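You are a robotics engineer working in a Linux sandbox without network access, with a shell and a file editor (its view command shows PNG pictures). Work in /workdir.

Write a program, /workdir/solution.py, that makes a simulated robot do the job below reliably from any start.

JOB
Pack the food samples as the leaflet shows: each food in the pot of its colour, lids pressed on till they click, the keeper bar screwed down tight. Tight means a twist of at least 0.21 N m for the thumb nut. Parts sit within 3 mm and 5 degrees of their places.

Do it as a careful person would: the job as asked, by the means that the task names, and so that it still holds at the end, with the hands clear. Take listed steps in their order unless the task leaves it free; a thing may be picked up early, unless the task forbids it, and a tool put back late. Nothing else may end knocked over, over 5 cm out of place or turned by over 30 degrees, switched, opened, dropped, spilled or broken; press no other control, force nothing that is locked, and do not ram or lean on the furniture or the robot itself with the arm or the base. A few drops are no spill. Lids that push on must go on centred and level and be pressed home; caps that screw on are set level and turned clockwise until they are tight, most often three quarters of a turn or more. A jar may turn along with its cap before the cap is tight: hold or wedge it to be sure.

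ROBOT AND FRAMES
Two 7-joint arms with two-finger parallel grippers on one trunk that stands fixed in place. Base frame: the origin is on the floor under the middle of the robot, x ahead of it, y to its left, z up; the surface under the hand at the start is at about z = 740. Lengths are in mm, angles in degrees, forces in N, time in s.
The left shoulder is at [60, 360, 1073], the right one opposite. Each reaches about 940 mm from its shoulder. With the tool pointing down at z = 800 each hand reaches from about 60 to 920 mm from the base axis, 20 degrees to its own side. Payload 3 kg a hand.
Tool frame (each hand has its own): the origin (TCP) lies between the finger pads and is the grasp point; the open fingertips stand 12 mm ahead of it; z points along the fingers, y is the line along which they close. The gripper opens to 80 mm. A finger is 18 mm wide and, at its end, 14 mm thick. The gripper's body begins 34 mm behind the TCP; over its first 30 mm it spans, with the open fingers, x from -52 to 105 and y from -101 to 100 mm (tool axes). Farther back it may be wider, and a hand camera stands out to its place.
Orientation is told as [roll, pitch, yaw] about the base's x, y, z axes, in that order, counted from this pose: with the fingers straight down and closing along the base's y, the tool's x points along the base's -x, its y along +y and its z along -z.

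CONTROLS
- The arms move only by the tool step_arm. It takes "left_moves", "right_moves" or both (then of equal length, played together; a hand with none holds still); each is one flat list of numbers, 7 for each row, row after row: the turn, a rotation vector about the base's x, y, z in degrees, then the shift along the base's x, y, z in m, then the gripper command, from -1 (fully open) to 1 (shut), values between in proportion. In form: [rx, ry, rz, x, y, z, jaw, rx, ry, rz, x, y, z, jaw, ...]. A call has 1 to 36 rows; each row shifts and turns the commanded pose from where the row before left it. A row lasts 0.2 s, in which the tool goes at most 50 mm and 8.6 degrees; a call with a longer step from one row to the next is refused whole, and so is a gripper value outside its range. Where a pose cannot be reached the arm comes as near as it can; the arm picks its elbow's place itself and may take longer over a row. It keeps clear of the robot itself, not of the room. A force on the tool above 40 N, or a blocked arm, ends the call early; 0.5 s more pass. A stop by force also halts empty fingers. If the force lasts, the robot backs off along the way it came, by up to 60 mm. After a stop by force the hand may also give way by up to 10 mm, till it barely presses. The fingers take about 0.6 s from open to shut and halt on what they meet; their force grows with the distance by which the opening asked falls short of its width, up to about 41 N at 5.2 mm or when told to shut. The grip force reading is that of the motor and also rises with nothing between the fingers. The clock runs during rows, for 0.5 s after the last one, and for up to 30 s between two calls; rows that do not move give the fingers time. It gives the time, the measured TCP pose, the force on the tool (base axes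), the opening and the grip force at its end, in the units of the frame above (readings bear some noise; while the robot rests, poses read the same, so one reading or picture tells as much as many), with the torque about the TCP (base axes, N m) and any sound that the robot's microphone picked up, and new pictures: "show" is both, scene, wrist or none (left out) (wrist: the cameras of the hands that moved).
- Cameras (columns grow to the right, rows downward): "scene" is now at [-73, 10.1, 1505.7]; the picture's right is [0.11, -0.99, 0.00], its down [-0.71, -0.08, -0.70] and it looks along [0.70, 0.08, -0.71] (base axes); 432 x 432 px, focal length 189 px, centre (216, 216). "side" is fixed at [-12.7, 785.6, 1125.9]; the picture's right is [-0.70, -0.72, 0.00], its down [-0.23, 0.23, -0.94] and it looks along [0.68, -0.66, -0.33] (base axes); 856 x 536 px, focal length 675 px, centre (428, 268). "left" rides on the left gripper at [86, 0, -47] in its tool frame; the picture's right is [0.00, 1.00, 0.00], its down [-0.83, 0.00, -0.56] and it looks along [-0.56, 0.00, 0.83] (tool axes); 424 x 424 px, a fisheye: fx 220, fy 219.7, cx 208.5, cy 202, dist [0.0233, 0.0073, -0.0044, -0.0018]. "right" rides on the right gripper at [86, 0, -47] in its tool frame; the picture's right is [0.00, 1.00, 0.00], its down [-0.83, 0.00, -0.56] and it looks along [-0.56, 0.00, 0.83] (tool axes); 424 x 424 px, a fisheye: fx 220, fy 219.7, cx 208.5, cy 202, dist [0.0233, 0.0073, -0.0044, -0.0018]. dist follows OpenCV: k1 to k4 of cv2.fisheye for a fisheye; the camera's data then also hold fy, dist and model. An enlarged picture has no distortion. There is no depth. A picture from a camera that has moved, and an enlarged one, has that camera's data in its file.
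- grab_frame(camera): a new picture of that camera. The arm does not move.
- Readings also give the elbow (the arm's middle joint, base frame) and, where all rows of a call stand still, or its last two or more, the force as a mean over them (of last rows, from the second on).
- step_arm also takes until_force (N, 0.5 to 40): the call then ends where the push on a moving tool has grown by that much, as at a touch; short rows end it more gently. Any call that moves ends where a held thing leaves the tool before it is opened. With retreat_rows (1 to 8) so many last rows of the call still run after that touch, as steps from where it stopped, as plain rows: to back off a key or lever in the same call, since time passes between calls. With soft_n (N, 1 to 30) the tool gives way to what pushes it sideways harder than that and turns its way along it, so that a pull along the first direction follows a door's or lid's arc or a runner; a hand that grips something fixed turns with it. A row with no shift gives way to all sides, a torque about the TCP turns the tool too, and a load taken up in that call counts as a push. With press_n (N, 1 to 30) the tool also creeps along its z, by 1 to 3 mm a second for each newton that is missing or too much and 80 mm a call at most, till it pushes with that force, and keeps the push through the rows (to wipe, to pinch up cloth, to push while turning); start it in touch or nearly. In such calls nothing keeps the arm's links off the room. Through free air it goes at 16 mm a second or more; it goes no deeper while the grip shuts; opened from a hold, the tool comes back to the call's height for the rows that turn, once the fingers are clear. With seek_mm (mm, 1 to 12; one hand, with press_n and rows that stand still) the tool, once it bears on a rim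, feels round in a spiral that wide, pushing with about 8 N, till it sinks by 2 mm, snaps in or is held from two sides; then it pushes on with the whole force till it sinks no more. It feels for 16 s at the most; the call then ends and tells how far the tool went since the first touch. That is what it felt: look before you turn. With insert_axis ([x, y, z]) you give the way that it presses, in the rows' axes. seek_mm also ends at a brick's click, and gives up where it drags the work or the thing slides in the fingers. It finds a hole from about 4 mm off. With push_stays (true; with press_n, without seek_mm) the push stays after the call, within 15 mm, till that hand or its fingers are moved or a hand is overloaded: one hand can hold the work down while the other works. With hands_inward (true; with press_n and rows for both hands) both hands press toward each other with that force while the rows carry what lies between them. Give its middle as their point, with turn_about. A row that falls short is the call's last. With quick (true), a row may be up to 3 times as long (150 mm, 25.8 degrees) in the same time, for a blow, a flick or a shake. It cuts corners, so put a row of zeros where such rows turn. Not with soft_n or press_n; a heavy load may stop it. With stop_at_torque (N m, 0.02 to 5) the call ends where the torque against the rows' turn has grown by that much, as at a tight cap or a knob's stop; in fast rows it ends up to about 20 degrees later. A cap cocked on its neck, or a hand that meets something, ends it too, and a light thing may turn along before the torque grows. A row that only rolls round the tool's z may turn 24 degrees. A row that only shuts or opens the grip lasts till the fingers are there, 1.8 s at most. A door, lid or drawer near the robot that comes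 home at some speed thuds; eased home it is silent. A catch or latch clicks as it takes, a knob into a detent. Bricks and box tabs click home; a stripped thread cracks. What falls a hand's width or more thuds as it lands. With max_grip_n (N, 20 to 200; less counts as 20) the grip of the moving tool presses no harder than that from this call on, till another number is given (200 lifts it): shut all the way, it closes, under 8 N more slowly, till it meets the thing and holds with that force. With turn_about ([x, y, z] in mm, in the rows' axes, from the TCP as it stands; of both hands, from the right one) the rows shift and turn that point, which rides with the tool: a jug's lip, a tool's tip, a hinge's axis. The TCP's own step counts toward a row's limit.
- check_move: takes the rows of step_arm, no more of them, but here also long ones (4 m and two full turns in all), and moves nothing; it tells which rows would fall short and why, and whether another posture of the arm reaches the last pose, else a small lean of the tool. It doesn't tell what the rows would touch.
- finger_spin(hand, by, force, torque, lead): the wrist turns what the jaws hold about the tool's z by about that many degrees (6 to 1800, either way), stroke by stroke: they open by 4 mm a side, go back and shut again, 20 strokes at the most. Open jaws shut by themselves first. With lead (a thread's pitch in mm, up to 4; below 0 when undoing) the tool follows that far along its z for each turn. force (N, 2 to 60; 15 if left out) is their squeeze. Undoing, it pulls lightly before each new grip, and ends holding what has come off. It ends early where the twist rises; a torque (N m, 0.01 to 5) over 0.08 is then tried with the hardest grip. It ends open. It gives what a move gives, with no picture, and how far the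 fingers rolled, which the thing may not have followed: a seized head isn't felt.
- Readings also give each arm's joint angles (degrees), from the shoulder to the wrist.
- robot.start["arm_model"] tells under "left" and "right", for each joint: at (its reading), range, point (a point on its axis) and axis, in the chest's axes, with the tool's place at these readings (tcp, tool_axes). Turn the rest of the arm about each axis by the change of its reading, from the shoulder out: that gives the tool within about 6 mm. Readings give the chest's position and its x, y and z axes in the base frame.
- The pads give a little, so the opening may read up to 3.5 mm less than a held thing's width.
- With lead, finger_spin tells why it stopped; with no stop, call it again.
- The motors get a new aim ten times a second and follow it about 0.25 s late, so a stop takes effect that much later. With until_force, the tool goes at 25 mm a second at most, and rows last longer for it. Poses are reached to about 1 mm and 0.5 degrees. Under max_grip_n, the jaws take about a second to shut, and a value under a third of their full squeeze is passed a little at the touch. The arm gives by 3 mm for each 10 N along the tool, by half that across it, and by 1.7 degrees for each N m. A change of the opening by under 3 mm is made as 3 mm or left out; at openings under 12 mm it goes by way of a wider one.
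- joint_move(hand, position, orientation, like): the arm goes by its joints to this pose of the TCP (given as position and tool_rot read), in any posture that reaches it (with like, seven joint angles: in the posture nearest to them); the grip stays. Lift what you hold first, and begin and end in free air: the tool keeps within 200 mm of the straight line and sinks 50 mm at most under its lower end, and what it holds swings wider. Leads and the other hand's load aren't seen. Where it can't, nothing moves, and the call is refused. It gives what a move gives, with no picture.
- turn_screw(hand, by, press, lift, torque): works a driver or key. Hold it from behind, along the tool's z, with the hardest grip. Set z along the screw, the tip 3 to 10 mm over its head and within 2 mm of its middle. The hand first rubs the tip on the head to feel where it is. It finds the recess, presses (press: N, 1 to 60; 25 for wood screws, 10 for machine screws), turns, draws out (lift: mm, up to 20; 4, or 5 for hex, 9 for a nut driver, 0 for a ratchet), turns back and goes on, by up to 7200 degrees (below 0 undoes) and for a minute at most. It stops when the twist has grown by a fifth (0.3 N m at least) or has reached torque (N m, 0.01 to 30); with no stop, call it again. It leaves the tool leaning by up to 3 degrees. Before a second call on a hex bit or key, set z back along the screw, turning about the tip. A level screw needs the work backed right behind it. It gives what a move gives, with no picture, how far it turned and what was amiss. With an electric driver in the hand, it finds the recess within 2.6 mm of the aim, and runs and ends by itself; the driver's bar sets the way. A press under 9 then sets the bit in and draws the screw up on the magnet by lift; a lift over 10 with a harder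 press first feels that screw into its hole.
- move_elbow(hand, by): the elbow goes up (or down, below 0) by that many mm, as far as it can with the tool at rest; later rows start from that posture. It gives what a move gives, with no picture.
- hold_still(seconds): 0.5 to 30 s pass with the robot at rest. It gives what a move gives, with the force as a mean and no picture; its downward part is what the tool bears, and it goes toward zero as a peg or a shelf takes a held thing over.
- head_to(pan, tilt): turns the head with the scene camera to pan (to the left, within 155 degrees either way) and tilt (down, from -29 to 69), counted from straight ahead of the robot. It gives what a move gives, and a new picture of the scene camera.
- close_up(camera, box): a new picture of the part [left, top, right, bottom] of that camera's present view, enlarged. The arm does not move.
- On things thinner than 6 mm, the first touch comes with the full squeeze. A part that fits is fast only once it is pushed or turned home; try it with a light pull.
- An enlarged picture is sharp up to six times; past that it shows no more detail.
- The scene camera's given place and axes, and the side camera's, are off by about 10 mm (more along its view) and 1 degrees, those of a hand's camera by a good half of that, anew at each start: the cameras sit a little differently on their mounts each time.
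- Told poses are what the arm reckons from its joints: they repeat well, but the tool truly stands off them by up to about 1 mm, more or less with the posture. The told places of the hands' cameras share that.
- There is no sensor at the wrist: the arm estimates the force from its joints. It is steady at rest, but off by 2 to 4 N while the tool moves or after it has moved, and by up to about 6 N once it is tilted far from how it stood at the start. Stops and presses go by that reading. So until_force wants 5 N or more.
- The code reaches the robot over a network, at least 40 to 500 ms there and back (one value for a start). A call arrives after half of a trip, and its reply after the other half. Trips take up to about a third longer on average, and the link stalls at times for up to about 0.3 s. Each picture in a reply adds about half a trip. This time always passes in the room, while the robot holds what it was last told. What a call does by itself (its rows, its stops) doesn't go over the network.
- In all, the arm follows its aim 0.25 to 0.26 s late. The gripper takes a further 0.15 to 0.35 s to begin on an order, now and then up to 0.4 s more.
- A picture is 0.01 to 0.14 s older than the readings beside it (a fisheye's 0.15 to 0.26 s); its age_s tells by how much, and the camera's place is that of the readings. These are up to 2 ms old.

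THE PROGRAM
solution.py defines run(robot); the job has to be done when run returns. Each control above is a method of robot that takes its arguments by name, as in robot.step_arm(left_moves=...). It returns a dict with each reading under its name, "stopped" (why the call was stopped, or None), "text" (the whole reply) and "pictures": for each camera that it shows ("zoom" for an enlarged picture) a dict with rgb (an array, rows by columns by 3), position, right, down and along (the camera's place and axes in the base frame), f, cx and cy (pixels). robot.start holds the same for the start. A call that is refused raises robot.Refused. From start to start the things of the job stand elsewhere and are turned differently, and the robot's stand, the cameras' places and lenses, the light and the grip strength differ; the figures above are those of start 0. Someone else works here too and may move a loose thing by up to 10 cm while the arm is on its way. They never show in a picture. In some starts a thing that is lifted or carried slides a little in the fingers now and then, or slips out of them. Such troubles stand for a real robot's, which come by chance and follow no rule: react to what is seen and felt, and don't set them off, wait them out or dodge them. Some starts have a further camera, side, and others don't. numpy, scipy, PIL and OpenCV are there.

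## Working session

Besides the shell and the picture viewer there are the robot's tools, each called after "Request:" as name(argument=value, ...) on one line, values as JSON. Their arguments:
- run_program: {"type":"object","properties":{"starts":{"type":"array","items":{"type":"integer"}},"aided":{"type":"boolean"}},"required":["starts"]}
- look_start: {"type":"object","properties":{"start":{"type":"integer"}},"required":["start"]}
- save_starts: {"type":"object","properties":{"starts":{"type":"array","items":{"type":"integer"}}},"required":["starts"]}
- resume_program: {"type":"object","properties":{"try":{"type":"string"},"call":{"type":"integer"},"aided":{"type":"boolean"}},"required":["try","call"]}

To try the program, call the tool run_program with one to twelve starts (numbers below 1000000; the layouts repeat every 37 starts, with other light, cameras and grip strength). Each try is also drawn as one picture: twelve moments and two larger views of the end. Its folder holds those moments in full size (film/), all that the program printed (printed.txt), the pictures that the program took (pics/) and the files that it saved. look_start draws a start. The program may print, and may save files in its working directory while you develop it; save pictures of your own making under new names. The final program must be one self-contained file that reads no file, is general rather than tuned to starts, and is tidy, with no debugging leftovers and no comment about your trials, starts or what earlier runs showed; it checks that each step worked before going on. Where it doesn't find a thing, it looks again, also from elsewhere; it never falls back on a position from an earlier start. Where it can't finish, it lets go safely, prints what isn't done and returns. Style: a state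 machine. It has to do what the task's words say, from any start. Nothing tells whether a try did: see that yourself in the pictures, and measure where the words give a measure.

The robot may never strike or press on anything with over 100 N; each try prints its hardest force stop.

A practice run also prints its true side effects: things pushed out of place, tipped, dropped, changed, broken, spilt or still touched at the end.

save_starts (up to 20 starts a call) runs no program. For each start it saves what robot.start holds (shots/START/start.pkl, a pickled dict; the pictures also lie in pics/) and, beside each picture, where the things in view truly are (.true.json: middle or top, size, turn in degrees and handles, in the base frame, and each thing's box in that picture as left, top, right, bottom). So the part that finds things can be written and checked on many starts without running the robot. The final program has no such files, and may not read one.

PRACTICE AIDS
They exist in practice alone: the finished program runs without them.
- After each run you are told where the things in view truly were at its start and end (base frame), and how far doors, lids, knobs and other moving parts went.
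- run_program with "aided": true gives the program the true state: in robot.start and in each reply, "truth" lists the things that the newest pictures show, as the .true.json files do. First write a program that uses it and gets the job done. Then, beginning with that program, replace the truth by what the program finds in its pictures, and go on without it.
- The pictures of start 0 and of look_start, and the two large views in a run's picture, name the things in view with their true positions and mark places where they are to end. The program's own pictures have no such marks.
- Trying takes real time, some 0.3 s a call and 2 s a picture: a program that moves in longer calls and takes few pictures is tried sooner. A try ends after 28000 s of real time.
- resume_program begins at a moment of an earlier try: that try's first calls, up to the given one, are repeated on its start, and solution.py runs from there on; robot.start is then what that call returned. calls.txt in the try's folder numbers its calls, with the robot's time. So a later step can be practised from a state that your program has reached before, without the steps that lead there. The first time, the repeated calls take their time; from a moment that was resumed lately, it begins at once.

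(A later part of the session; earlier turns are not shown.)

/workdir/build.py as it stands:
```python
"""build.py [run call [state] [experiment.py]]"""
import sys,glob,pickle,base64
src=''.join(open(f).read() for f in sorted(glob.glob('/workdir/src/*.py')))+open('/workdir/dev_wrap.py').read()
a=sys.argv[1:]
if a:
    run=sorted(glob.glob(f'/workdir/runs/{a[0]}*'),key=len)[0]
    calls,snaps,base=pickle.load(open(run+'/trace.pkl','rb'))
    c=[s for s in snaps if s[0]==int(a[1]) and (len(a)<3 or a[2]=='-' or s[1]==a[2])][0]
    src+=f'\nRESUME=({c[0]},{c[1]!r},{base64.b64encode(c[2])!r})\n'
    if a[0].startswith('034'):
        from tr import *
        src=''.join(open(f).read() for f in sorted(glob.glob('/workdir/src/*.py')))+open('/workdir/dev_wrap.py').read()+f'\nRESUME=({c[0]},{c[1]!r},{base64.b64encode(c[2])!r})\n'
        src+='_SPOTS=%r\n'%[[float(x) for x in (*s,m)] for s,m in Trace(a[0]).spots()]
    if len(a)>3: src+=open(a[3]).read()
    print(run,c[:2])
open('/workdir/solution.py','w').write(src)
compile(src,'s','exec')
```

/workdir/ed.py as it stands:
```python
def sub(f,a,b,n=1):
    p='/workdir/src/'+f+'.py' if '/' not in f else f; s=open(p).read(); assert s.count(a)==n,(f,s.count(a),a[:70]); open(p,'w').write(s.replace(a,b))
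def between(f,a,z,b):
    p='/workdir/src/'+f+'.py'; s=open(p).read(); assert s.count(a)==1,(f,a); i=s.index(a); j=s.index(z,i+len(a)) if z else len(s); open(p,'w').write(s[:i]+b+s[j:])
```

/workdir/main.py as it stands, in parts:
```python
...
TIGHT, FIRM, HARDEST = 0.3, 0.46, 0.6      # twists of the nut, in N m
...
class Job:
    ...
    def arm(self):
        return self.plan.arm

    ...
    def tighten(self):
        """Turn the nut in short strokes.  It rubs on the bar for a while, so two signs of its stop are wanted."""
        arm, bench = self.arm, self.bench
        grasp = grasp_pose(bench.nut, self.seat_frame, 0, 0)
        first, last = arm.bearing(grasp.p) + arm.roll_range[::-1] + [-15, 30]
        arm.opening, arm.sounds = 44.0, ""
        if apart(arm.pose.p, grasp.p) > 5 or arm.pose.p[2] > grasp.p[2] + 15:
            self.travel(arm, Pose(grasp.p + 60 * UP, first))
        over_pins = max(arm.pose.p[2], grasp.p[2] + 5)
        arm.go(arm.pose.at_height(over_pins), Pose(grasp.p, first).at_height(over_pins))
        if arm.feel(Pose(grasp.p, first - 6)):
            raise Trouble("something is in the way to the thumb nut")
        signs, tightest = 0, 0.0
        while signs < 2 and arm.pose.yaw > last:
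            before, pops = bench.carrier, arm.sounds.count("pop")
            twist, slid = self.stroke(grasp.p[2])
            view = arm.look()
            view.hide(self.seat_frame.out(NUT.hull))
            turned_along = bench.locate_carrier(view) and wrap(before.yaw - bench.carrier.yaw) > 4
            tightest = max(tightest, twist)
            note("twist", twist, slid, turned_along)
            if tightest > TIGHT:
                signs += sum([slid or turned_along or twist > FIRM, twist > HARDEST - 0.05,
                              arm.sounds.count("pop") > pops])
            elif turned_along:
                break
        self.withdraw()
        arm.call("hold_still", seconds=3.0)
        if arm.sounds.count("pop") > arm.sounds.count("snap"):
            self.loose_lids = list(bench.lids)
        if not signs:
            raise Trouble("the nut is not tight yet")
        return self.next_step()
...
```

Request:
resume_program(try="runs/040_start32", call=536)

```text
start 32: the program ran to its end; ended at 1437 s after 132 calls; force stops 0; side effects: none; picture: runs/044_start32/film.png
truly, at the start (base frame, mm): sample carrier middle [654.0, 6.0, 782.0], turned -93.0 degrees; white sample pot middle [644.0, 541.0, 762.0], turned 106.0 degrees; rice ball middle [470.0, -357.0, 756.0], turned -78.0 degrees; brown sample pot middle [525.0, 533.0, 762.0], turned 179.0 degrees; chicken bite middle [543.0, -288.0, 755.0], turned -64.0 degrees; orange sample pot middle [715.0, 378.0, 762.0], turned -172.0 degrees; carrot round middle [475.0, -213.0, 755.0], turned -92.0 degrees; yellow sample pot middle [747.0, 479.0, 762.0], turned 3.0 degrees; small corn round middle [473.0, -285.0, 754.0], turned -85.0 degrees; green sample pot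 middle [662.0, 214.0, 762.0], turned -89.0 degrees; chayote cube middle [545.0, -216.0, 755.0], turned -71.0 degrees; red sample pot middle [718.0, 290.0, 762.0], turned 71.0 degrees; watermelon cube middle [540.0, -359.0, 755.0], turned -57.0 degrees; keeper bar middle [782.0, -273.0, 757.0], turned -71.0 degrees; pot lid middle [467.0, 263.0, 747.0], turned 59.0 degrees; pot lid middle [470.0, 398.0, 747.0], turned 67.0 degrees
truly, at the end (base frame, mm): sample carrier middle [652.0, 5.0, 782.0], turned -93.0 degrees; white sample pot middle [702.0, 83.0, 770.0], turned 111.0 degrees; rice ball middle [698.0, 83.0, 764.0], turned -70.0 degrees; brown sample pot middle [698.0, 2.0, 770.0], turned -173.0 degrees; chicken bite middle [698.0, 4.0, 763.0], turned -81.0 degrees; orange sample pot middle [692.0, -81.0, 770.0], turned -176.0 degrees; carrot round middle [691.0, -79.0, 762.0], turned -88.0 degrees; yellow sample pot middle [612.0, 90.0, 769.0], turned 2.0 degrees; small corn round middle [613.0, 90.0, 761.0], turned -61.0 degrees; green sample pot middle [606.0, 7.0, 769.0], turned 119.0 degrees; chayote cube middle [604.0, 8.0, 762.0], turned -1.0 degrees; red sample pot middle [601.0, -75.0, 769.0], turned 87.0 degrees; watermelon cube middle [601.0, -72.0, 762.0], turned -93.0 degrees; keeper bar middle [652.0, 4.0, 801.0], turned -94.0 degrees; pot lid middle [701.0, 83.0, 790.0], turned 66.0 degrees; pot lid middle [607.0, 7.0, 790.0], turned 47.0 degrees
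```

```bash
cd /workdir && cut -c1-170 runs/044_start32/log.txt | grep -v "force on the tool changed\|heard"; python3 build.py
```

```text
[536] CHOOSE ('nut', None) t=0
[536] APPROACH  t=0
   [536] plan thumb nut 0 right 0.74 <[502. -68. 759.] y45 l0> <[653.   6. 825.] y37 l0> None
   [538] score 0.93
   [538] sight thumb nut [501.57 -67.87 740.  ] [ 0. -0.  0.] -0.00 True
[538] GRASP  t=1079
   [540] support 0.77 70
   [540] sight thumb nut [502.15 -67.57 740.  ] [0.58 0.3  0.  ] -0.00 True
   [543] gripped 28.80 29.94 27.20 [ 0.45  0.27 -0.4 ]
   [544] held [ 0.22  0.48 18.6 ] [0.22 0.68 0.  ] 0.00 0.88 49
[546] CARRY  t=1094
   [548] in hand [-1.06 -0.24  0.86] 1.54 1.00 0.96 51 28.80
   [548] carrier 4 [ 0.43 -0.11  0.  ] -0.05 0.71 440
[548] SEAT  t=1098
   [553] hop [0. 0. 0.] -4.49 [0.42 0.27] [ 0.   1.5 -0.7]
   [555] down 1.01 [-0.2  0.4 -1. ]
[555] SPIN  t=1108
   [556] spin 720.00 6 [653.5   5.5 829.8] 44.80
   [557] spin 671.00 6 [653.5   5.5 826.7] 44.80
   [558] << finger_spin the twist at the wrist rose to the torque asked for
   [558] spin 672.00 6 [653.4   5.4 824.1] 44.80
[558] TIGHTEN  t=1294
   [575] stroke 180.70 [0.09 0.14 0.17 0.14 0.17 0.32 0.2  0.21 0.11 0.17] 0.30 11.50 0 0
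   [578] carrier 4 [-0.57 -0.64  0.  ] 0.10 0.67 414
   [578] twist 0.21 False False
   [591] stroke 155.80 [-0.08 -0.03 -0.09 -0.04 -0.18  0.02  0.    0.1   0.22  0.15] 0.50 9.40 0 0
   [594] carrier 4 [-0.09 -0.35  0.  ] 0.04 0.64 403
   [594] twist 0.16 False False
   [609] stroke 131.70 [0.2  0.31 0.3  0.39 0.25 0.3  0.17 0.27 0.21 0.19] 0.60 9.10 0 0
   [612] carrier 4 [-0.62 -1.43  0.  ] -0.69 0.59 435
   [612] twist 0.34 False False
   [627] stroke 106.40 [0.35 0.36 0.29 0.38 0.23 0.2  0.23 0.42 0.41 0.46] 2.20 9.60 0 0
   [630] carrier 4 [-0.66  0.04  0.  ] -0.05 0.61 398
   [630] twist 0.33 True False
   [643] stroke 81.70 [0.29 0.21 0.21 0.29 0.39 0.35 0.38 0.37 0.43 0.38] 0.50 9.70 0 0
   [646] carrier 4 [-0.14 -0.19  0.  ] -0.11 0.61 341
   [646] twist 0.35 False False
   [659] stroke 56.40 [0.27 0.35 0.44 0.55 0.52 0.33 0.53 0.28 0.26 0.22] 2.40 5.90 4 0
   [662] carrier 4 [0.18 0.49 0.  ] 0.10 0.69 416
   [662] twist 0.48 True False
[665] CHOOSE  t=1429
[665] INSPECT  t=1429
   [667] carrier 4 [0.17 0.77 0.  ] 0.51 0.83 600
   [667] inspect lid 0.65 0.6 lid 0.64 0.5 lid 0.57 1.5 lid 0.61 1.3 lid 0.78 0.5 lid 0.79 0.9 bar 0.88 0.6 nut 0.91 0.5
```

```bash
cd /workdir && python3 - <<'E'
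from ed import *
sub('g_job','''                signs += sum([slid or turned_along or twist > FIRM, twist > HARDEST - 0.05,
                              arm.sounds.count("pop") > pops])
''','''                plain_stop = twist > HARDEST - 0.05 or arm.sounds.count("pop") > pops
                signs += (slid or turned_along or twist > FIRM) + 2 * plain_stop
''')
sub('g_job','while signs < 2 and','while signs < 3 and')
sub('g_job','so two signs of its stop are wanted','so one sign of its stop is too few')
E
python3 build.py
```

```text
(no output)
```

Request:
run_program(starts=[119,36,98,109,101,92,87,74,78,79,80,81])

```text
start 119: the program ran to its end; ended at 1275 s after 643 calls; force stops 0; side effects: none; picture: runs/045_start119/film.png
truly, at the start (base frame, mm): sample carrier middle [663.0, -7.0, 782.0], turned -92.0 degrees; white sample pot middle [798.0, 380.0, 762.0], turned -176.0 degrees; rice ball middle [582.0, -359.0, 756.0], turned -72.0 degrees; brown sample pot middle [532.0, 185.0, 762.0], turned -6.0 degrees; chicken bite middle [647.0, -282.0, 755.0], turned -58.0 degrees; orange sample pot middle [711.0, 197.0, 762.0], turned 159.0 degrees; carrot round middle [573.0, -215.0, 755.0], turned -86.0 degrees; yellow sample pot middle [512.0, 26.0, 762.0], turned -64.0 degrees; small corn round middle [578.0, -287.0, 754.0], turned -79.0 degrees; green sample pot middle [840.0, 294.0, 762.0], turned -5.0 degrees; chayote cube middle [643.0, -210.0, 755.0], turned -65.0 degrees; red sample pot middle [724.0, 285.0, 762.0], turned -137.0 degrees; watermelon cube middle [652.0, -354.0, 755.0], turned -51.0 degrees; keeper bar middle [837.0, -264.0, 757.0], turned -84.0 degrees; pot lid middle [534.0, 309.0, 747.0],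 turned -35.0 degrees; pot lid middle [557.0, 459.0, 747.0], turned 73.0 degrees
truly, at the end (base frame, mm): sample carrier middle [661.0, -8.0, 782.0], turned -92.0 degrees; white sample pot middle [709.0, 72.0, 769.0], turned -149.0 degrees; rice ball middle [706.0, 72.0, 763.0], turned -65.0 degrees; brown sample pot middle [708.0, -10.0, 770.0], turned 2.0 degrees; chicken bite middle [709.0, -11.0, 763.0], turned -98.0 degrees; orange sample pot middle [704.0, -91.0, 770.0], turned 159.0 degrees; carrot round middle [705.0, -92.0, 762.0], turned -87.0 degrees; yellow sample pot middle [618.0, 75.0, 769.0], turned -64.0 degrees; small corn round middle [616.0, 77.0, 761.0], turned -76.0 degrees; green sample pot middle [615.0, -7.0, 769.0], turned -168.0 degrees; chayote cube middle [613.0, -7.0, 762.0], turned -3.0 degrees; red sample pot middle [612.0, -88.0, 769.0], turned -140.0 degrees; watermelon cube middle [612.0, -88.0, 762.0], turned -96.0 degrees; keeper bar middle [661.0, -7.0, 801.0], turned -93.0 degrees; pot lid middle [708.0, 72.0, 790.0], turned -7.0 degrees; pot lid middle [619.0, 75.0, 790.0], turned 57.0 degrees
grasp: the yellow pot is not where it was

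start 36: the program ran to its end; ended at 1186 s after 625 calls; force stops 0; side effects: none; picture: runs/045_start36/film.png
truly, at the start (base frame, mm): sample carrier middle [566.0, 164.0, 782.0], turned -93.0 degrees; white sample pot middle [706.0, 484.0, 762.0], turned 31.0 degrees; rice ball middle [480.0, -219.0, 756.0], turned -68.0 degrees; brown sample pot middle [421.0, 471.0, 762.0], turned 75.0 degrees; chicken bite middle [539.0, -138.0, 755.0], turned -54.0 degrees; orange sample pot middle [831.0, 606.0, 762.0], turned -71.0 degrees; carrot round middle [459.0, -77.0, 755.0], turned -82.0 degrees; yellow sample pot middle [717.0, 368.0, 762.0], turned 43.0 degrees; small corn round middle [469.0, -148.0, 754.0], turned -75.0 degrees; green sample pot middle [523.0, 489.0, 762.0], turned 152.0 degrees; chayote cube middle [528.0, -66.0, 755.0], turned -61.0 degrees; red sample pot middle [794.0, 508.0, 762.0], turned 154.0 degrees; watermelon cube middle [549.0, -209.0, 755.0], turned -47.0 degrees; keeper bar middle [718.0, -122.0, 757.0], turned -95.0 degrees; pot lid middle [668.0, 590.0, 747.0], turned 105.0 degrees; pot lid middle [610.0, 400.0, 747.0], turned 5.0 degrees
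truly, at the end (base frame, mm): sample carrier middle [564.0, 163.0, 782.0], turned -93.0 degrees; white sample pot middle [615.0, 241.0, 769.0], turned 41.0 degrees; rice ball middle [610.0, 241.0, 763.0], turned -74.0 degrees; brown sample pot middle [610.0, 159.0, 769.0], turned 66.0 degrees; chicken bite middle [604.0, 159.0, 762.0], turned -102.0 degrees; orange sample pot middle [605.0, 78.0, 770.0], turned -96.0 degrees; carrot round middle [605.0, 78.0, 762.0], turned -75.0 degrees; yellow sample pot middle [522.0, 247.0, 770.0], turned 7.0 degrees; small corn round middle [520.0, 250.0, 762.0], turned -73.0 degrees; green sample pot middle [517.0, 165.0, 770.0], turned 143.0 degrees; chayote cube middle [518.0, 163.0, 762.0], turned -10.0 degrees; red sample pot middle [513.0, 84.0, 769.0], turned 164.0 degrees; watermelon cube middle [513.0, 82.0, 762.0], turned -5.0 degrees; keeper bar middle [564.0, 162.0, 801.0], turned -94.0 degrees; pot lid middle [518.0, 165.0, 790.0], turned 99.0 degrees; pot lid middle [615.0, 241.0, 790.0], turned 30.0 degrees
grasp: the orange pot is not where it was

start 98: the program ran to its end; ended at 1726 s after 1137 calls; force stops 0; side effects: none; picture: runs/045_start98/film.png
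truly, at the start (base frame, mm): sample carrier middle [755.0, 85.0, 782.0], turned -94.0 degrees; white sample pot middle [760.0, 312.0, 762.0], turned 55.0 degrees; rice ball middle [621.0, -327.0, 756.0], turned -74.0 degrees; brown sample pot middle [845.0, 327.0, 762.0], turned 26.0 degrees; chicken bite middle [688.0, -252.0, 755.0], turned -60.0 degrees; orange sample pot middle [918.0, 519.0, 762.0], turned 139.0 degrees; carrot round middle [616.0, -183.0, 755.0], turned -88.0 degrees; yellow sample pot middle [580.0, 448.0, 762.0], turned 134.0 degrees; small corn round middle [619.0, -255.0, 754.0], turned -81.0 degrees; green sample pot middle [801.0, 548.0, 762.0], turned 148.0 degrees; chayote cube middle [686.0, -180.0, 755.0], turned -67.0 degrees; red sample pot middle [720.0, 459.0, 762.0], turned 110.0 degrees; watermelon cube middle [691.0, -324.0, 755.0], turned -53.0 degrees; keeper bar middle [905.0, -200.0, 757.0], turned -89.0 degrees; pot lid middle [582.0, 545.0, 747.0], turned -60.0 degrees; pot lid middle [557.0, 291.0, 747.0], turned 87.0 degrees
truly, at the end (base frame, mm): sample carrier middle [755.0, 85.0, 782.0], turned -94.0 degrees; white sample pot middle [808.0, 163.0, 769.0], turned 81.0 degrees; rice ball middle [802.0, 164.0, 763.0], turned -119.0 degrees; brown sample pot middle [800.0, 81.0, 769.0], turned 17.0 degrees; chicken bite middle [796.0, 83.0, 762.0], turned 9.0 degrees; orange sample pot middle [796.0, 0.0, 769.0], turned -173.0 degrees; carrot round middle [796.0, -1.0, 762.0], turned -79.0 degrees; yellow sample pot middle [716.0, 169.0, 769.0], turned 97.0 degrees; small corn round middle [713.0, 166.0, 761.0], turned -75.0 degrees; green sample pot middle [709.0, 89.0, 769.0], turned 144.0 degrees; chayote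 cube middle [707.0, 89.0, 762.0], turned -94.0 degrees; red sample pot middle [703.0, 6.0, 769.0], turned 103.0 degrees; watermelon cube middle [704.0, 9.0, 762.0], turned -94.0 degrees; keeper bar middle [905.0, -200.0, 757.0], turned -89.0 degrees; pot lid middle [673.0, 472.0, 747.0], turned 87.0 degrees; pot lid middle [709.0, 89.0, 790.0], turned 78.0 degrees
carry: the left hand has lost what it held
carry: the left hand has lost what it held
seat: the lid does not find its way in
seat: the lid does not find its way in
seat: the lid does not find its way in
seat: the lid does not find its way in
seat: the lid does not find its way in
grasp: the lid is not where it was
seat: the lid does not find its way in
carry: the left hand has lost what it held
not done: yellow lid, bar, nut

start 109: the program ran to its end; ended at 1295 s after 664 calls; force stops 0; side effects: none; picture: runs/045_start109/film.png
truly, at the start (base frame, mm): sample carrier middle [731.0, 81.0, 782.0], turned -86.0 degrees; white sample pot middle [685.0, 373.0, 762.0], turned 15.0 degrees; rice ball middle [615.0, -276.0, 756.0], turned -81.0 degrees; brown sample pot middle [755.0, 274.0, 762.0], turned -83.0 degrees; chicken bite middle [690.0, -210.0, 755.0], turned -67.0 degrees; orange sample pot middle [800.0, 472.0, 762.0], turned 175.0 degrees; carrot round middle [627.0, -132.0, 755.0], turned -95.0 degrees; yellow sample pot middle [672.0, 276.0, 762.0], turned 97.0 degrees; small corn round middle [621.0, -204.0, 754.0], turned -88.0 degrees; green sample pot middle [892.0, 441.0, 762.0], turned 76.0 degrees; chayote cube middle [697.0, -138.0, 755.0], turned -74.0 degrees; red sample pot middle [796.0, 384.0, 762.0], turned -151.0 degrees; watermelon cube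 middle [684.0, -282.0, 755.0], turned -60.0 degrees; keeper bar middle [850.0, -238.0, 757.0], turned -90.0 degrees; pot lid middle [556.0, 473.0, 747.0], turned -1.0 degrees; pot lid middle [599.0, 587.0, 747.0], turned 147.0 degrees
truly, at the end (base frame, mm): sample carrier middle [731.0, 81.0, 782.0], turned -86.0 degrees; white sample pot middle [771.0, 165.0, 770.0], turned 45.0 degrees; rice ball middle [767.0, 168.0, 764.0], turned -50.0 degrees; brown sample pot middle [777.0, 84.0, 770.0], turned -83.0 degrees; chicken bite middle [770.0, 82.0, 763.0], turned -81.0 degrees; orange sample pot middle [782.0, 3.0, 770.0], turned -176.0 degrees; carrot round middle [782.0, 3.0, 762.0], turned -85.0 degrees; yellow sample pot middle [679.0, 159.0, 769.0], turned 87.0 degrees; small corn round middle [678.0, 157.0, 761.0], turned -67.0 degrees; green sample pot middle [683.0, 77.0, 770.0], turned 83.0 degrees; chayote cube middle [681.0, 77.0, 762.0], turned -85.0 degrees; red sample pot middle [691.0, -4.0, 769.0], turned -148.0 degrees; watermelon cube middle [688.0, -2.0, 762.0], turned -87.0 degrees; keeper bar middle [731.0, 82.0, 801.0], turned -87.0 degrees; pot lid middle [691.0, -4.0, 789.0], turned -8.0 degrees; pot lid middle [679.0, 159.0, 790.0], turned 137.0 degrees
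grasp: the left hand has lost what it held

start 101: the program ran to its end; ended at 1139 s after 615 calls; force stops 0; side effects: none; picture: runs/045_start101/film.png
truly, at the start (base frame, mm): sample carrier middle [680.0, 180.0, 782.0], turned -86.0 degrees; white sample pot middle [470.0, 395.0, 762.0], turned -153.0 degrees; rice ball middle [541.0, -200.0, 756.0], turned -75.0 degrees; brown sample pot middle [656.0, 481.0, 762.0], turned 130.0 degrees; chicken bite middle [609.0, -127.0, 755.0], turned -61.0 degrees; orange sample pot middle [543.0, 472.0, 762.0], turned 97.0 degrees; carrot round middle [537.0, -56.0, 755.0], turned -89.0 degrees; yellow sample pot middle [534.0, 573.0, 762.0], turned -69.0 degrees; small corn round middle [539.0, -128.0, 754.0], turned -82.0 degrees; green sample pot middle [764.0, 377.0, 762.0], turned 161.0 degrees; chayote cube middle [607.0, -54.0, 755.0], turned -68.0 degrees; red sample pot middle [821.0, 594.0, 762.0], turned -139.0 degrees; watermelon cube middle [610.0, -198.0, 755.0], turned -54.0 degrees; keeper bar middle [739.0, -140.0, 757.0], turned -81.0 degrees; pot lid middle [434.0, 517.0, 747.0], turned 1.0 degrees; pot lid middle [486.0, 249.0, 747.0], turned 11.0 degrees
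truly, at the end (base frame, mm): sample carrier middle [679.0, 179.0, 782.0], turned -86.0 degrees; white sample pot middle [718.0, 264.0, 769.0], turned -119.0 degrees; rice ball middle [713.0, 266.0, 763.0], turned -85.0 degrees; brown sample pot middle [725.0, 181.0, 769.0], turned 128.0 degrees; chicken bite middle [724.0, 183.0, 762.0], turned -87.0 degrees; orange sample pot middle [729.0, 100.0, 770.0], turned 92.0 degrees; carrot round middle [729.0, 99.0, 762.0], turned -80.0 degrees; yellow sample pot middle [629.0, 259.0, 770.0], turned -82.0 degrees; small corn round middle [628.0, 259.0, 762.0], turned -83.0 degrees; green sample pot middle [632.0, 176.0, 770.0], turned 145.0 degrees; chayote cube middle [632.0, 176.0, 762.0], turned 4.0 degrees; red sample pot middle [638.0, 94.0, 770.0], turned -138.0 degrees; watermelon cube middle [636.0, 94.0, 763.0], turned -88.0 degrees; keeper bar middle [679.0, 180.0, 801.0], turned -87.0 degrees; pot lid middle [632.0, 176.0, 790.0], turned -4.0 degrees; pot lid middle [725.0, 181.0, 790.0], turned 9.0 degrees
seat: the keeper bar does not come to rest in its place

start 92: the program ran to its end; ended at 1220 s after 630 calls; force stops 0; side effects: none; picture: runs/045_start92/film.png
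truly, at the start (base frame, mm): sample carrier middle [554.0, 183.0, 782.0], turned -82.0 degrees; white sample pot middle [652.0, 392.0, 762.0], turned -116.0 degrees; rice ball middle [428.0, -182.0, 756.0], turned -80.0 degrees; brown sample pot middle [368.0, 456.0, 762.0], turned -179.0 degrees; chicken bite middle [504.0, -115.0, 755.0], turned -66.0 degrees; orange sample pot middle [576.0, 673.0, 762.0], turned -15.0 degrees; carrot round middle [439.0, -38.0, 755.0], turned -94.0 degrees; yellow sample pot middle [577.0, 446.0, 762.0], turned 180.0 degrees; small corn round middle [434.0, -110.0, 754.0], turned -87.0 degrees; green sample pot middle [510.0, 372.0, 762.0], turned -113.0 degrees; chayote cube middle [509.0, -44.0, 755.0], turned -73.0 degrees; red sample pot middle [626.0, 548.0, 762.0], turned -143.0 degrees; watermelon cube middle [498.0, -187.0, 755.0], turned -59.0 degrees; keeper bar middle [638.0, -122.0, 757.0], turned -77.0 degrees; pot lid middle [396.0, 674.0, 747.0], turned -25.0 degrees; pot lid middle [359.0, 262.0, 747.0], turned -175.0 degrees
truly, at the end (base frame, mm): sample carrier middle [553.0, 181.0, 782.0], turned -82.0 degrees; white sample pot middle [588.0, 268.0, 770.0], turned -112.0 degrees; rice ball middle [584.0, 270.0, 764.0], turned -79.0 degrees; brown sample pot middle [599.0, 187.0, 770.0], turned -167.0 degrees; chicken bite middle [597.0, 188.0, 763.0], turned -85.0 degrees; orange sample pot middle [609.0, 105.0, 769.0], turned -23.0 degrees; carrot round middle [608.0, 104.0, 762.0], turned -91.0 degrees; yellow sample pot middle [497.0, 257.0, 770.0], turned 175.0 degrees; small corn round middle [497.0, 256.0, 762.0], turned -79.0 degrees; green sample pot middle [508.0, 176.0, 769.0], turned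 95.0 degrees; chayote cube middle [509.0, 175.0, 762.0], turned -83.0 degrees; red sample pot middle [518.0, 95.0, 769.0], turned -151.0 degrees; watermelon cube middle [517.0, 96.0, 762.0], turned -82.0 degrees; keeper bar middle [553.0, 182.0, 801.0], turned -83.0 degrees; pot lid middle [498.0, 257.0, 790.0], turned -32.0 degrees; pot lid middle [598.0, 187.0, 790.0], turned -177.0 degrees

start 87: the program ran to its end; ended at 1237 s after 627 calls; force stops 0; side effects: none; picture: runs/045_start87/film.png
truly, at the start (base frame, mm): sample carrier middle [566.0, 67.0, 782.0], turned -90.0 degrees; white sample pot middle [658.0, 527.0, 762.0], turned -127.0 degrees; rice ball middle [368.0, -297.0, 756.0], turned -75.0 degrees; brown sample pot middle [566.0, 540.0, 762.0], turned -88.0 degrees; chicken bite middle [436.0, -223.0, 755.0], turned -61.0 degrees; orange sample pot middle [727.0, 410.0, 762.0], turned -126.0 degrees; carrot round middle [365.0, -153.0, 755.0], turned -89.0 degrees; yellow sample pot middle [633.0, 298.0, 762.0], turned -176.0 degrees; small corn round middle [366.0, -225.0, 754.0], turned -82.0 degrees; green sample pot middle [455.0, 552.0, 762.0], turned 103.0 degrees; chayote cube middle [434.0, -151.0, 755.0], turned -68.0 degrees; red sample pot middle [639.0, 409.0, 762.0], turned 172.0 degrees; watermelon cube middle [438.0, -295.0, 755.0], turned -54.0 degrees; keeper bar middle [622.0, -234.0, 757.0], turned -87.0 degrees; pot lid middle [396.0, 118.0, 747.0], turned -41.0 degrees; pot lid middle [383.0, 362.0, 747.0], turned -98.0 degrees
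truly, at the end (base frame, mm): sample carrier middle [563.0, 64.0, 782.0], turned -90.0 degrees; white sample pot middle [608.0, 146.0, 769.0], turned -112.0 degrees; rice ball middle [604.0, 149.0, 763.0], turned -96.0 degrees; brown sample pot middle [609.0, 63.0, 769.0], turned -92.0 degrees; chicken bite middle [607.0, 65.0, 762.0], turned -92.0 degrees; orange sample pot middle [609.0, -18.0, 770.0], turned -126.0 degrees; carrot round middle [609.0, -19.0, 762.0], turned -88.0 degrees; yellow sample pot middle [518.0, 146.0, 769.0], turned -176.0 degrees; small corn round middle [518.0, 146.0, 761.0], turned -81.0 degrees; green sample pot middle [517.0, 63.0, 770.0], turned -55.0 degrees; chayote cube middle [515.0, 62.0, 762.0], turned -88.0 degrees; red sample pot middle [519.0, -18.0, 770.0], turned 168.0 degrees; watermelon cube middle [517.0, -19.0, 763.0], turned -93.0 degrees; keeper bar middle [563.0, 64.0, 801.0], turned -91.0 degrees; pot lid middle [608.0, -18.0, 790.0], turned -41.0 degrees; pot lid middle [517.0, 63.0, 790.0], turned -98.0 degrees

start 74: the program ran to its end; ended at 1156 s after 620 calls; force stops 0; side effects: none; picture: runs/045_start74/film.png
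truly, at the start (base frame, mm): sample carrier middle [675.0, 7.0, 782.0], turned -89.0 degrees; white sample pot middle [735.0, 320.0, 762.0], turned -91.0 degrees; rice ball middle [517.0, -347.0, 756.0], turned -81.0 degrees; brown sample pot middle [652.0, 252.0, 762.0], turned -66.0 degrees; chicken bite middle [592.0, -281.0, 755.0], turned -67.0 degrees; orange sample pot middle [766.0, 449.0, 762.0], turned -122.0 degrees; carrot round middle [529.0, -203.0, 755.0], turned -95.0 degrees; yellow sample pot middle [750.0, 193.0, 762.0], turned 139.0 degrees; small corn round middle [523.0, -275.0, 754.0], turned -88.0 degrees; green sample pot middle [563.0, 433.0, 762.0], turned -75.0 degrees; chayote cube middle [598.0, -209.0, 755.0], turned -74.0 degrees; red sample pot middle [672.0, 392.0, 762.0], turned -73.0 degrees; watermelon cube middle [587.0, -353.0, 755.0], turned -60.0 degrees; keeper bar middle [714.0, -291.0, 757.0], turned -79.0 degrees; pot lid middle [467.0, 489.0, 747.0], turned 43.0 degrees; pot lid middle [533.0, 349.0, 747.0], turned -71.0 degrees
truly, at the end (base frame, mm): sample carrier middle [675.0, 5.0, 782.0], turned -89.0 degrees; white sample pot middle [720.0, 87.0, 769.0], turned -61.0 degrees; rice ball middle [717.0, 85.0, 763.0], turned -48.0 degrees; brown sample pot middle [722.0, 5.0, 769.0], turned -71.0 degrees; chicken bite middle [722.0, 8.0, 762.0], turned -90.0 degrees; orange sample pot middle [721.0, -76.0, 770.0], turned -119.0 degrees; carrot round middle [721.0, -76.0, 762.0], turned -84.0 degrees; yellow sample pot middle [629.0, 86.0, 769.0], turned 141.0 degrees; small corn round middle [629.0, 85.0, 761.0], turned -72.0 degrees; green sample pot middle [629.0, 5.0, 770.0], turned 124.0 degrees; chayote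 cube middle [627.0, 5.0, 762.0], turned -90.0 degrees; red sample pot middle [631.0, -77.0, 769.0], turned -73.0 degrees; watermelon cube middle [630.0, -77.0, 762.0], turned -89.0 degrees; keeper bar middle [676.0, 5.0, 801.0], turned -89.0 degrees; pot lid middle [629.0, 86.0, 789.0], turned 28.0 degrees; pot lid middle [630.0, 5.0, 790.0], turned -90.0 degrees
grasp: the thumb nut is not where it was

start 78: the program ran to its end; ended at 331 s after 141 calls; force stops 0; side effects: none; picture: runs/045_start78/film.png
truly, at the start (base frame, mm): sample carrier middle [664.0, -43.0, 782.0], turned -89.0 degrees; white sample pot middle [779.0, 412.0, 762.0], turned -158.0 degrees; rice ball middle [531.0, -413.0, 756.0], turned -74.0 degrees; brown sample pot middle [705.0, 218.0, 762.0], turned -54.0 degrees; chicken bite middle [598.0, -339.0, 755.0], turned -60.0 degrees; orange sample pot middle [619.0, 238.0, 762.0], turned 178.0 degrees; carrot round middle [526.0, -269.0, 755.0], turned -88.0 degrees; yellow sample pot middle [546.0, 159.0, 762.0], turned -23.0 degrees; small corn round middle [529.0, -341.0, 754.0], turned -81.0 degrees; green sample pot middle [628.0, 318.0, 762.0], turned -10.0 degrees; chayote cube middle [596.0, -267.0, 755.0], turned -67.0 degrees; red sample pot middle [881.0, 235.0, 762.0], turned 70.0 degrees; watermelon cube middle [601.0, -411.0, 755.0], turned -53.0 degrees; keeper bar middle [702.0, -312.0, 757.0], turned -85.0 degrees; pot lid middle [430.0, 431.0, 747.0], turned -50.0 degrees; pot lid middle [674.0, 497.0, 747.0], turned 114.0 degrees
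truly, at the end (base frame, mm): sample carrier middle [664.0, -43.0, 782.0], turned -89.0 degrees; white sample pot middle [708.0, 39.0, 769.0], turned -127.0 degrees; rice ball middle [531.0, -413.0, 756.0], turned -74.0 degrees; brown sample pot middle [710.0, -43.0, 769.0], turned -57.0 degrees; chicken bite middle [598.0, -339.0, 755.0], turned -60.0 degrees; orange sample pot middle [711.0, -124.0, 769.0], turned -166.0 degrees; carrot round middle [526.0, -269.0, 755.0], turned -88.0 degrees; yellow sample pot middle [546.0, 159.0, 762.0], turned -23.0 degrees; small corn round middle [529.0, -341.0, 754.0], turned -81.0 degrees; green sample pot middle [628.0, 318.0, 762.0], turned -10.0 degrees; chayote cube middle [596.0, -267.0, 755.0], turned -67.0 degrees; red sample pot middle [942.0, 218.0, 762.0], turned 72.0 degrees; watermelon cube middle [601.0, -411.0, 755.0], turned -53.0 degrees; keeper bar middle [702.0, -312.0, 757.0], turned -85.0 degrees; pot lid middle [430.0, 431.0, 747.0], turned -50.0 degrees; pot lid middle [674.0, 497.0, 747.0], turned 114.0 degrees
grasp: the red pot is not where it was
approach: no arm can bring the red pot to its place
approach: no arm can bring the red pot to its place
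approach: no arm can bring the red pot to its place
approach: no arm can bring the red pot to its place
approach: no arm can bring the red pot to its place
approach: no arm can bring the red pot to its place
approach: no arm can bring the red pot to its place
approach: no arm can bring the red pot to its place
not done: red pot, green pot, yellow pot, orange food, brown food, white food, red food, green food, yellow food, orange lid, brown lid, white lid, red lid, green lid, yellow lid, bar, nut

start 79: the program ran to its end; ended at 465 s after 222 calls; force stops 0; side effects: none; picture: runs/045_start79/film.png
truly, at the start (base frame, mm): sample carrier middle [733.0, 21.0, 782.0], turned 0.0 degrees; white sample pot middle [728.0, 259.0, 762.0], turned -21.0 degrees; rice ball middle [535.0, -298.0, 756.0], turned -86.0 degrees; brown sample pot middle [814.0, 390.0, 762.0], turned -160.0 degrees; chicken bite middle [617.0, -240.0, 755.0], turned -72.0 degrees; orange sample pot middle [759.0, 559.0, 762.0], turned -67.0 degrees; carrot round middle [562.0, -156.0, 755.0], turned -100.0 degrees; yellow sample pot middle [827.0, 238.0, 762.0], turned -169.0 degrees; small corn round middle [549.0, -227.0, 754.0], turned -93.0 degrees; green sample pot middle [866.0, 506.0, 762.0], turned 30.0 degrees; chayote cube middle [630.0, -169.0, 755.0], turned -79.0 degrees; red sample pot middle [641.0, 264.0, 762.0], turned -88.0 degrees; watermelon cube middle [604.0, -310.0, 755.0], turned -65.0 degrees; keeper bar middle [771.0, -221.0, 757.0], turned -108.0 degrees; pot lid middle [660.0, 347.0, 747.0], turned -22.0 degrees; pot lid middle [511.0, 417.0, 747.0], turned -79.0 degrees
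truly, at the end (base frame, mm): sample carrier middle [733.0, 21.0, 782.0], turned 0.0 degrees; white sample pot middle [728.0, 259.0, 762.0], turned -21.0 degrees; rice ball middle [535.0, -298.0, 756.0], turned -86.0 degrees; brown sample pot middle [733.0, 66.0, 769.0], turned 57.0 degrees; chicken bite middle [617.0, -240.0, 755.0], turned -72.0 degrees; orange sample pot middle [814.0, 68.0, 769.0], turned -67.0 degrees; carrot round middle [562.0, -156.0, 755.0], turned -100.0 degrees; yellow sample pot middle [827.0, 238.0, 762.0], turned -169.0 degrees; small corn round middle [549.0, -227.0, 754.0], turned -93.0 degrees; green sample pot middle [866.0, 506.0, 762.0], turned 30.0 degrees; chayote cube middle [630.0, -169.0, 755.0], turned -79.0 degrees; red sample pot middle [641.0, 264.0, 762.0], turned -88.0 degrees; watermelon cube middle [604.0, -310.0, 755.0], turned -65.0 degrees; keeper bar middle [771.0, -221.0, 757.0], turned -108.0 degrees; pot lid middle [660.0, 347.0, 747.0], turned -22.0 degrees; pot lid middle [511.0, 417.0, 747.0], turned -79.0 degrees
grasp: the left hand has lost what it held
check: the brown pot is not in its place
grasp: the brown pot is not where it was
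grasp: the brown pot is not where it was
grasp: the brown pot is not where it was
grasp: the brown pot is not where it was
grasp: the brown pot is not where it was
grasp: the brown pot is not where it was
grasp: the brown pot is not where it was
not done: brown pot, white pot, red pot, green pot, yellow pot, orange food, brown food, white food, red food, green food, yellow food, orange lid, brown lid, white lid, red lid, green lid, yellow lid, bar, nut

start 80: the program ran to its end; ended at 1406 s after 622 calls; force stops 0; side effects: none; picture: runs/045_start80/film.png
truly, at the start (base frame, mm): sample carrier middle [577.0, 44.0, 782.0], turned 90.0 degrees; white sample pot middle [733.0, 417.0, 762.0], turned -14.0 degrees; rice ball middle [470.0, -339.0, 756.0], turned -81.0 degrees; brown sample pot middle [627.0, 234.0, 762.0], turned 134.0 degrees; chicken bite middle [546.0, -273.0, 755.0], turned -67.0 degrees; orange sample pot middle [416.0, 368.0, 762.0], turned 137.0 degrees; carrot round middle [482.0, -195.0, 755.0], turned -95.0 degrees; yellow sample pot middle [764.0, 256.0, 762.0], turned 102.0 degrees; small corn round middle [476.0, -267.0, 754.0], turned -88.0 degrees; green sample pot middle [674.0, 335.0, 762.0], turned -3.0 degrees; chayote cube middle [552.0, -201.0, 755.0], turned -74.0 degrees; red sample pot middle [581.0, 322.0, 762.0], turned 55.0 degrees; watermelon cube middle [540.0, -345.0, 755.0], turned -60.0 degrees; keeper bar middle [662.0, -256.0, 757.0], turned -94.0 degrees; pot lid middle [465.0, 537.0, 747.0], turned 8.0 degrees; pot lid middle [408.0, 154.0, 747.0], turned -4.0 degrees
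truly, at the end (base frame, mm): sample carrier middle [577.0, 43.0, 782.0], turned 90.0 degrees; white sample pot middle [531.0, -38.0, 769.0], turned -20.0 degrees; rice ball middle [527.0, -37.0, 763.0], turned -81.0 degrees; brown sample pot middle [532.0, 44.0, 769.0], turned 3.0 degrees; chicken bite middle [532.0, 46.0, 762.0], turned -95.0 degrees; orange sample pot middle [533.0, 126.0, 769.0], turned 140.0 degrees; carrot round middle [534.0, 124.0, 762.0], turned -86.0 degrees; yellow sample pot middle [622.0, -41.0, 770.0], turned 102.0 degrees; small corn round middle [620.0, -40.0, 762.0], turned -83.0 degrees; green sample pot middle [624.0, 42.0, 770.0], turned -23.0 degrees; chayote cube middle [624.0, 42.0, 762.0], turned -91.0 degrees; red sample pot middle [624.0, 124.0, 770.0], turned 56.0 degrees; watermelon cube middle [623.0, 124.0, 763.0], turned -89.0 degrees; keeper bar middle [578.0, 43.0, 801.0], turned -91.0 degrees; pot lid middle [622.0, -41.0, 790.0], turned -7.0 degrees; pot lid middle [532.0, 44.0, 789.0], turned 5.0 degrees

start 81: the program ran to its end; ended at 1383 s after 702 calls; force stops 0; side effects: none; picture: runs/045_start81/film.png
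truly, at the start (base frame, mm): sample carrier middle [594.0, 112.0, 782.0], turned -98.0 degrees; white sample pot middle [806.0, 472.0, 762.0], turned 102.0 degrees; rice ball middle [429.0, -262.0, 756.0], turned -82.0 degrees; brown sample pot middle [637.0, 300.0, 762.0], turned 177.0 degrees; chicken bite middle [506.0, -198.0, 755.0], turned -68.0 degrees; orange sample pot middle [798.0, 356.0, 762.0], turned -160.0 degrees; carrot round middle [444.0, -119.0, 755.0], turned -96.0 degrees; yellow sample pot middle [485.0, 352.0, 762.0], turned 53.0 degrees; small corn round middle [436.0, -190.0, 754.0], turned -89.0 degrees; green sample pot middle [476.0, 457.0, 762.0], turned 108.0 degrees; chayote cube middle [513.0, -126.0, 755.0], turned -75.0 degrees; red sample pot middle [757.0, 565.0, 762.0], turned -69.0 degrees; watermelon cube middle [498.0, -269.0, 755.0], turned -61.0 degrees; keeper bar middle [639.0, -201.0, 757.0], turned -96.0 degrees; pot lid middle [475.0, 576.0, 747.0], turned -166.0 degrees; pot lid middle [424.0, 99.0, 747.0], turned -136.0 degrees
truly, at the end (base frame, mm): sample carrier middle [592.0, 111.0, 782.0], turned -98.0 degrees; white sample pot middle [648.0, 187.0, 769.0], turned 111.0 degrees; rice ball middle [644.0, 187.0, 763.0], turned -88.0 degrees; brown sample pot middle [637.0, 107.0, 769.0], turned -130.0 degrees; chicken bite middle [638.0, 101.0, 762.0], turned -100.0 degrees; orange sample pot middle [628.0, 22.0, 769.0], turned -177.0 degrees; carrot round middle [629.0, 20.0, 762.0], turned -93.0 degrees; yellow sample pot middle [559.0, 199.0, 770.0], turned 35.0 degrees; small corn round middle [558.0, 197.0, 762.0], turned -87.0 degrees; green sample pot middle [548.0, 117.0, 770.0], turned 87.0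 degrees; chayote cube middle [547.0, 117.0, 762.0], turned -99.0 degrees; red sample pot middle [535.0, 35.0, 770.0], turned -63.0 degrees; watermelon cube middle [534.0, 36.0, 763.0], turned -96.0 degrees; keeper bar middle [593.0, 111.0, 801.0], turned -98.0 degrees; pot lid middle [548.0, 117.0, 790.0], turned -168.0 degrees; pot lid middle [628.0, 22.0, 789.0], turned -135.0 degrees
grasp: the orange pot is not where it was
grasp: the left hand has lost what it held
carry: the left hand has lost what it held
carry: the left hand has lost what it held
```

```bash
cd /workdir && grep -n "CHOOSE ('lid', 'yellow')" runs/045_start98/log.txt | head -1; awk '/CHOOSE \(.lid., .yellow.\)/{f=1} f' runs/045_start98/log.txt | grep -v "force on the tool changed\|move_elbow" | cut -c1-150 | awk '/ hop /{h++; if(h%19>3||h%19==0) next} {print}' | head -120
```

```text
443:[504] CHOOSE ('lid', 'yellow') t=930
[504] CHOOSE ('lid', 'yellow') t=930
[504] APPROACH  t=930
   [504] plan lid 0 left 0.77 <[583. 545. 755.] y-30 l0> <[717. 170. 798.] y-34 l0> None
   [506] score 0.98
   [506] sight lid [583.   545.14 740.  ] [ 0.05 -0.13  0.  ] -0.00 True
[506] GRASP  t=936
   [508] support 0.98 96
   [508] sight lid [582.92 545.29 740.  ] [-0.08  0.16  0.  ] -0.00 True
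   [511] gripped 56.20 57.08 34.30 [-0.42  0.41  0.1 ]
   [512] held [-0.08 -0.08 15.1 ] [-0.49  0.24  0.  ] 0.00 0.57 82
[514] CARRY  t=950
   [515] << step_arm stopped in row 5 (left hand): the held thing left the tool; the commanded pose is now the measured one
   [515] !! carry: the left hand has lost what it held
[515] RECOVER  t=951
[519] CHOOSE ('lid', 'yellow') t=957
[519] SEARCH  t=957
   [525] lost lid 0:[660. 528. 740.] y-0 0.85
[525] APPROACH  t=968
   [525] plan lid 0 left 0.84 <[660. 528. 755.] y-30 l0> <[717. 170. 798.] y-34 l0> None
   [527] score 0.68
   [527] sight lid [659.91 527.59 740.  ] [-0.01  0.    0.  ] -0.00 True
[527] GRASP  t=974
   [529] support 0.51 96
   [529] sight lid [659.51 527.46 740.  ] [-0.4  -0.13  0.  ] -0.00 True
   [532] gripped 56.20 57.08 33.50 [-0.71  0.14 -0.5 ]
   [533] held [-3.83  1.44 14.5 ] [ 3.34 -0.57  0.  ] 0.00 0.51 83
[535] CARRY  t=988
   [537] in hand [-0.58 -0.49  0.32] 0.35 0.46 0.55 83 56.20
   [537] carrier 4 [-0.32  0.07  0.  ] 0.27 0.76 275
[537] SEAT  t=992
   [540] hop [0. 0. 0.] 0.19 [ 0.32 -0.01] [ 0.  -1.8  0.1]
   [544] hop [1.04 0.6  0.  ] 0.10 [ 0.68 -0.31] [-0.8 -1.1 -0.6]
   [549] hop [0.  1.2 0. ] 0.30 [ 0.42 -0.91] [-0.6 -1.6  1.2]
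   [624] !! seat: the lid does not find its way in
[624] RECOVER  t=1086
[626] CARRY  t=1090
   [628] in hand [-0.84 -0.51  0.19] 0.40 0.46 0.58 83 56.20
[628] SET_DOWN  t=1094
   [630] set down -0.21 [ 0.2 -1.9  1.3]
   [631] released [ 1.  -1.4  0.5] 72.20 
[633] APPROACH  t=1104
   [633] plan lid 0 left 1.27 <[667. 535. 755.] y0 l0> <[716. 170. 798.] y-64 l0> None
   [635] score 0.70
   [635] sight lid [664.05 532.91 740.  ] [-0. -0.  0.] -0.00 True
[635] GRASP  t=1108
   [637] support 0.49 96
   [637] sight lid [663.68 532.89 740.  ] [-0.36 -0.01  0.  ] -0.00 True
   [640] gripped 56.20 57.08 33.80 [-0.08 -0.59 -0.3 ]
   [641] held [-0.26  0.02 14.7 ] [ 0.18 -0.47  0.  ] -0.00 0.32 82
[643] CARRY  t=1122
   [645] in hand [ 0.11 -0.09 -0.05] 0.44 0.56 0.59 82 56.00
   [645] carrier 4 [ 1.21 -0.44  0.  ] -0.16 0.64 222
[645] SEAT  t=1126
   [650] hop [0. 0. 0.] -0.10 [ 1.1  -0.05] [ 0.  -2.2  0.5]
   [655] hop [1.04 0.6  0.  ] 0.10 [ 1.16 -0.05] [ 0.3 -2.3  0.6]
   [658] hop [0.  1.2 0. ] 0.10 [ 0.9  -0.25] [ 0.3 -2.1  2.2]
   [727] !! seat: the lid does not find its way in
[727] RECOVER  t=1218
[729] CARRY  t=1222
   [731] in hand [ 0.5   0.13 -0.54] 0.45 0.56 0.55 82 56.00
   [731] carrier 4 [ 0.   -0.02  0.  ] 0.07 0.64 225
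[731] SEAT  t=1224
   [736] hop [0. 0. 0.] -0.20 [1.21 0.02] [-0.6 -0.5  0.8]
   [741] hop [1.04 0.6  0.  ] -0.00 [0.67 0.02] [ 0.2 -1.8  1.5]
   [746] hop [0.  1.2 0. ] 0.00 [0.51 0.22] [-0.4 -1.4  1.5]
   [818] !! seat: the lid does not find its way in
[818] RECOVER  t=1319
[820] CARRY  t=1323
   [822] in hand [-0.01 -0.2   0.08] 0.42 0.56 0.56 82 56.00
[822] SET_DOWN  t=1327
   [824] set down 3.10 [-1.5 -2.1 -0.1]
   [825] released [-0.4 -1.5 -1.8] 71.60 
[827] APPROACH  t=1338
   [827] plan lid 0 left 1.70 <[667. 534. 755.] y15 l0> <[717. 169. 798.] y76 l0> None
   [829] score 0.61
   [829] sight lid [666.13 533.65 740.  ] [-0.  0.  0.] -0.00 True
[829] GRASP  t=1341
   [831] support 0.46 96
   [831] sight lid [665.62 533.39 740.  ] [-0.51 -0.26  0.  ] -0.00 True
   [834] gripped 56.50 57.08 34.00 [0.18 0.01 0.3 ]
   [835] held [ 0.23 -0.04 15.3 ] [-0.06 -0.2   0.  ] 0.00 0.30 83
[837] CARRY  t=1355
   [839] in hand [-0.3  -0.08  0.02] 0.57 0.54 0.58 83 56.50
   [839] carrier 4 [-1.22  0.28  0.  ] -0.63 0.88 306
[839] SEAT  t=1359
   [843] hop [0. 0. 0.] -0.00 [ 1.13 -0.35] [-1.9 -1.1  0.1]
   [848] hop [1.04 0.6  0.  ] 0.20 [ 1.19 -0.25] [ 0.7 -3.3 -0.9]
   [853] hop [0.  1.2 0. ] 0.30 [ 0.93 -0.65] [-0.2 -0.1  1.4]
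   [917] !! seat: the lid does not find its way in
[917] RECOVER  t=1447
[919] CARRY  t=1451
   [921] in hand [-0.31 -0.21  0.28] 0.54 0.54 0.58 83 56.30
   [921] carrier 4 [-0.14 -0.11  0.  ] 0.02 0.87 302
[921] SEAT  t=1453
   [926] hop [0. 0. 0.] 0.20 [ 0.4  -0.13] [-1.3 -2.1  1.1]
   [931] hop [1.04 0.6  0.  ] -0.20 [-0.04 -0.73] [ 0.3 -0.7 -0.9]
   [935] hop [0.  1.2 0. ] -0.00 [ 0.3  -0.43] [-1.  -2.2 -0.1]
   [1007] !! seat: the lid does not find its way in
[1007] RECOVER  t=1549
[1009] CARRY  t=1553
   [1011] in hand [-0.29 -0.05 -0.14] 0.30 0.54 0.55 82 56.30
[1011] SET_DOWN  t=1557
   [1013] set down -0.40 [-1.  -1.4  2.1]
   [1014] released [-0.6 -1.3  0.5] 72.40 
[1016] APPROACH  t=1568
   [1016] plan lid 0 left 2.33 <[666. 534. 755.] y15 l0> <[717. 170. 798.] y-94 l0> None
   [1018] score 0.66
   [1018] sight lid [665.86 533.5  740.  ] [0.02 0.02 0.  ] -0.00 True
[1018] GRASP  t=1572
   [1020] support 0.43 96
   [1020] sight lid [665.71 533.53 740.  ] [-0.15  0.02  0.  ] -0.00 False
   [1020] !! grasp: the lid is not where it was
[1020] RECOVER  t=1578
[1023] CHOOSE ('lid', 'yellow') t=1582
[1023] SEARCH  t=1582
   [1029] lost lid 0:[666. 534. 740.] y-0 0.91
[1029] APPROACH  t=1592
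   [1029] plan lid 0 left 1.93 <[666. 534. 755.] y-30 l0> <[717. 170. 798.] y-94 l0> None
   [1031] score 0.59
   [1031] sight lid [665.93 533.72 740.  ] [0. 0. 0.] -0.00 True
```

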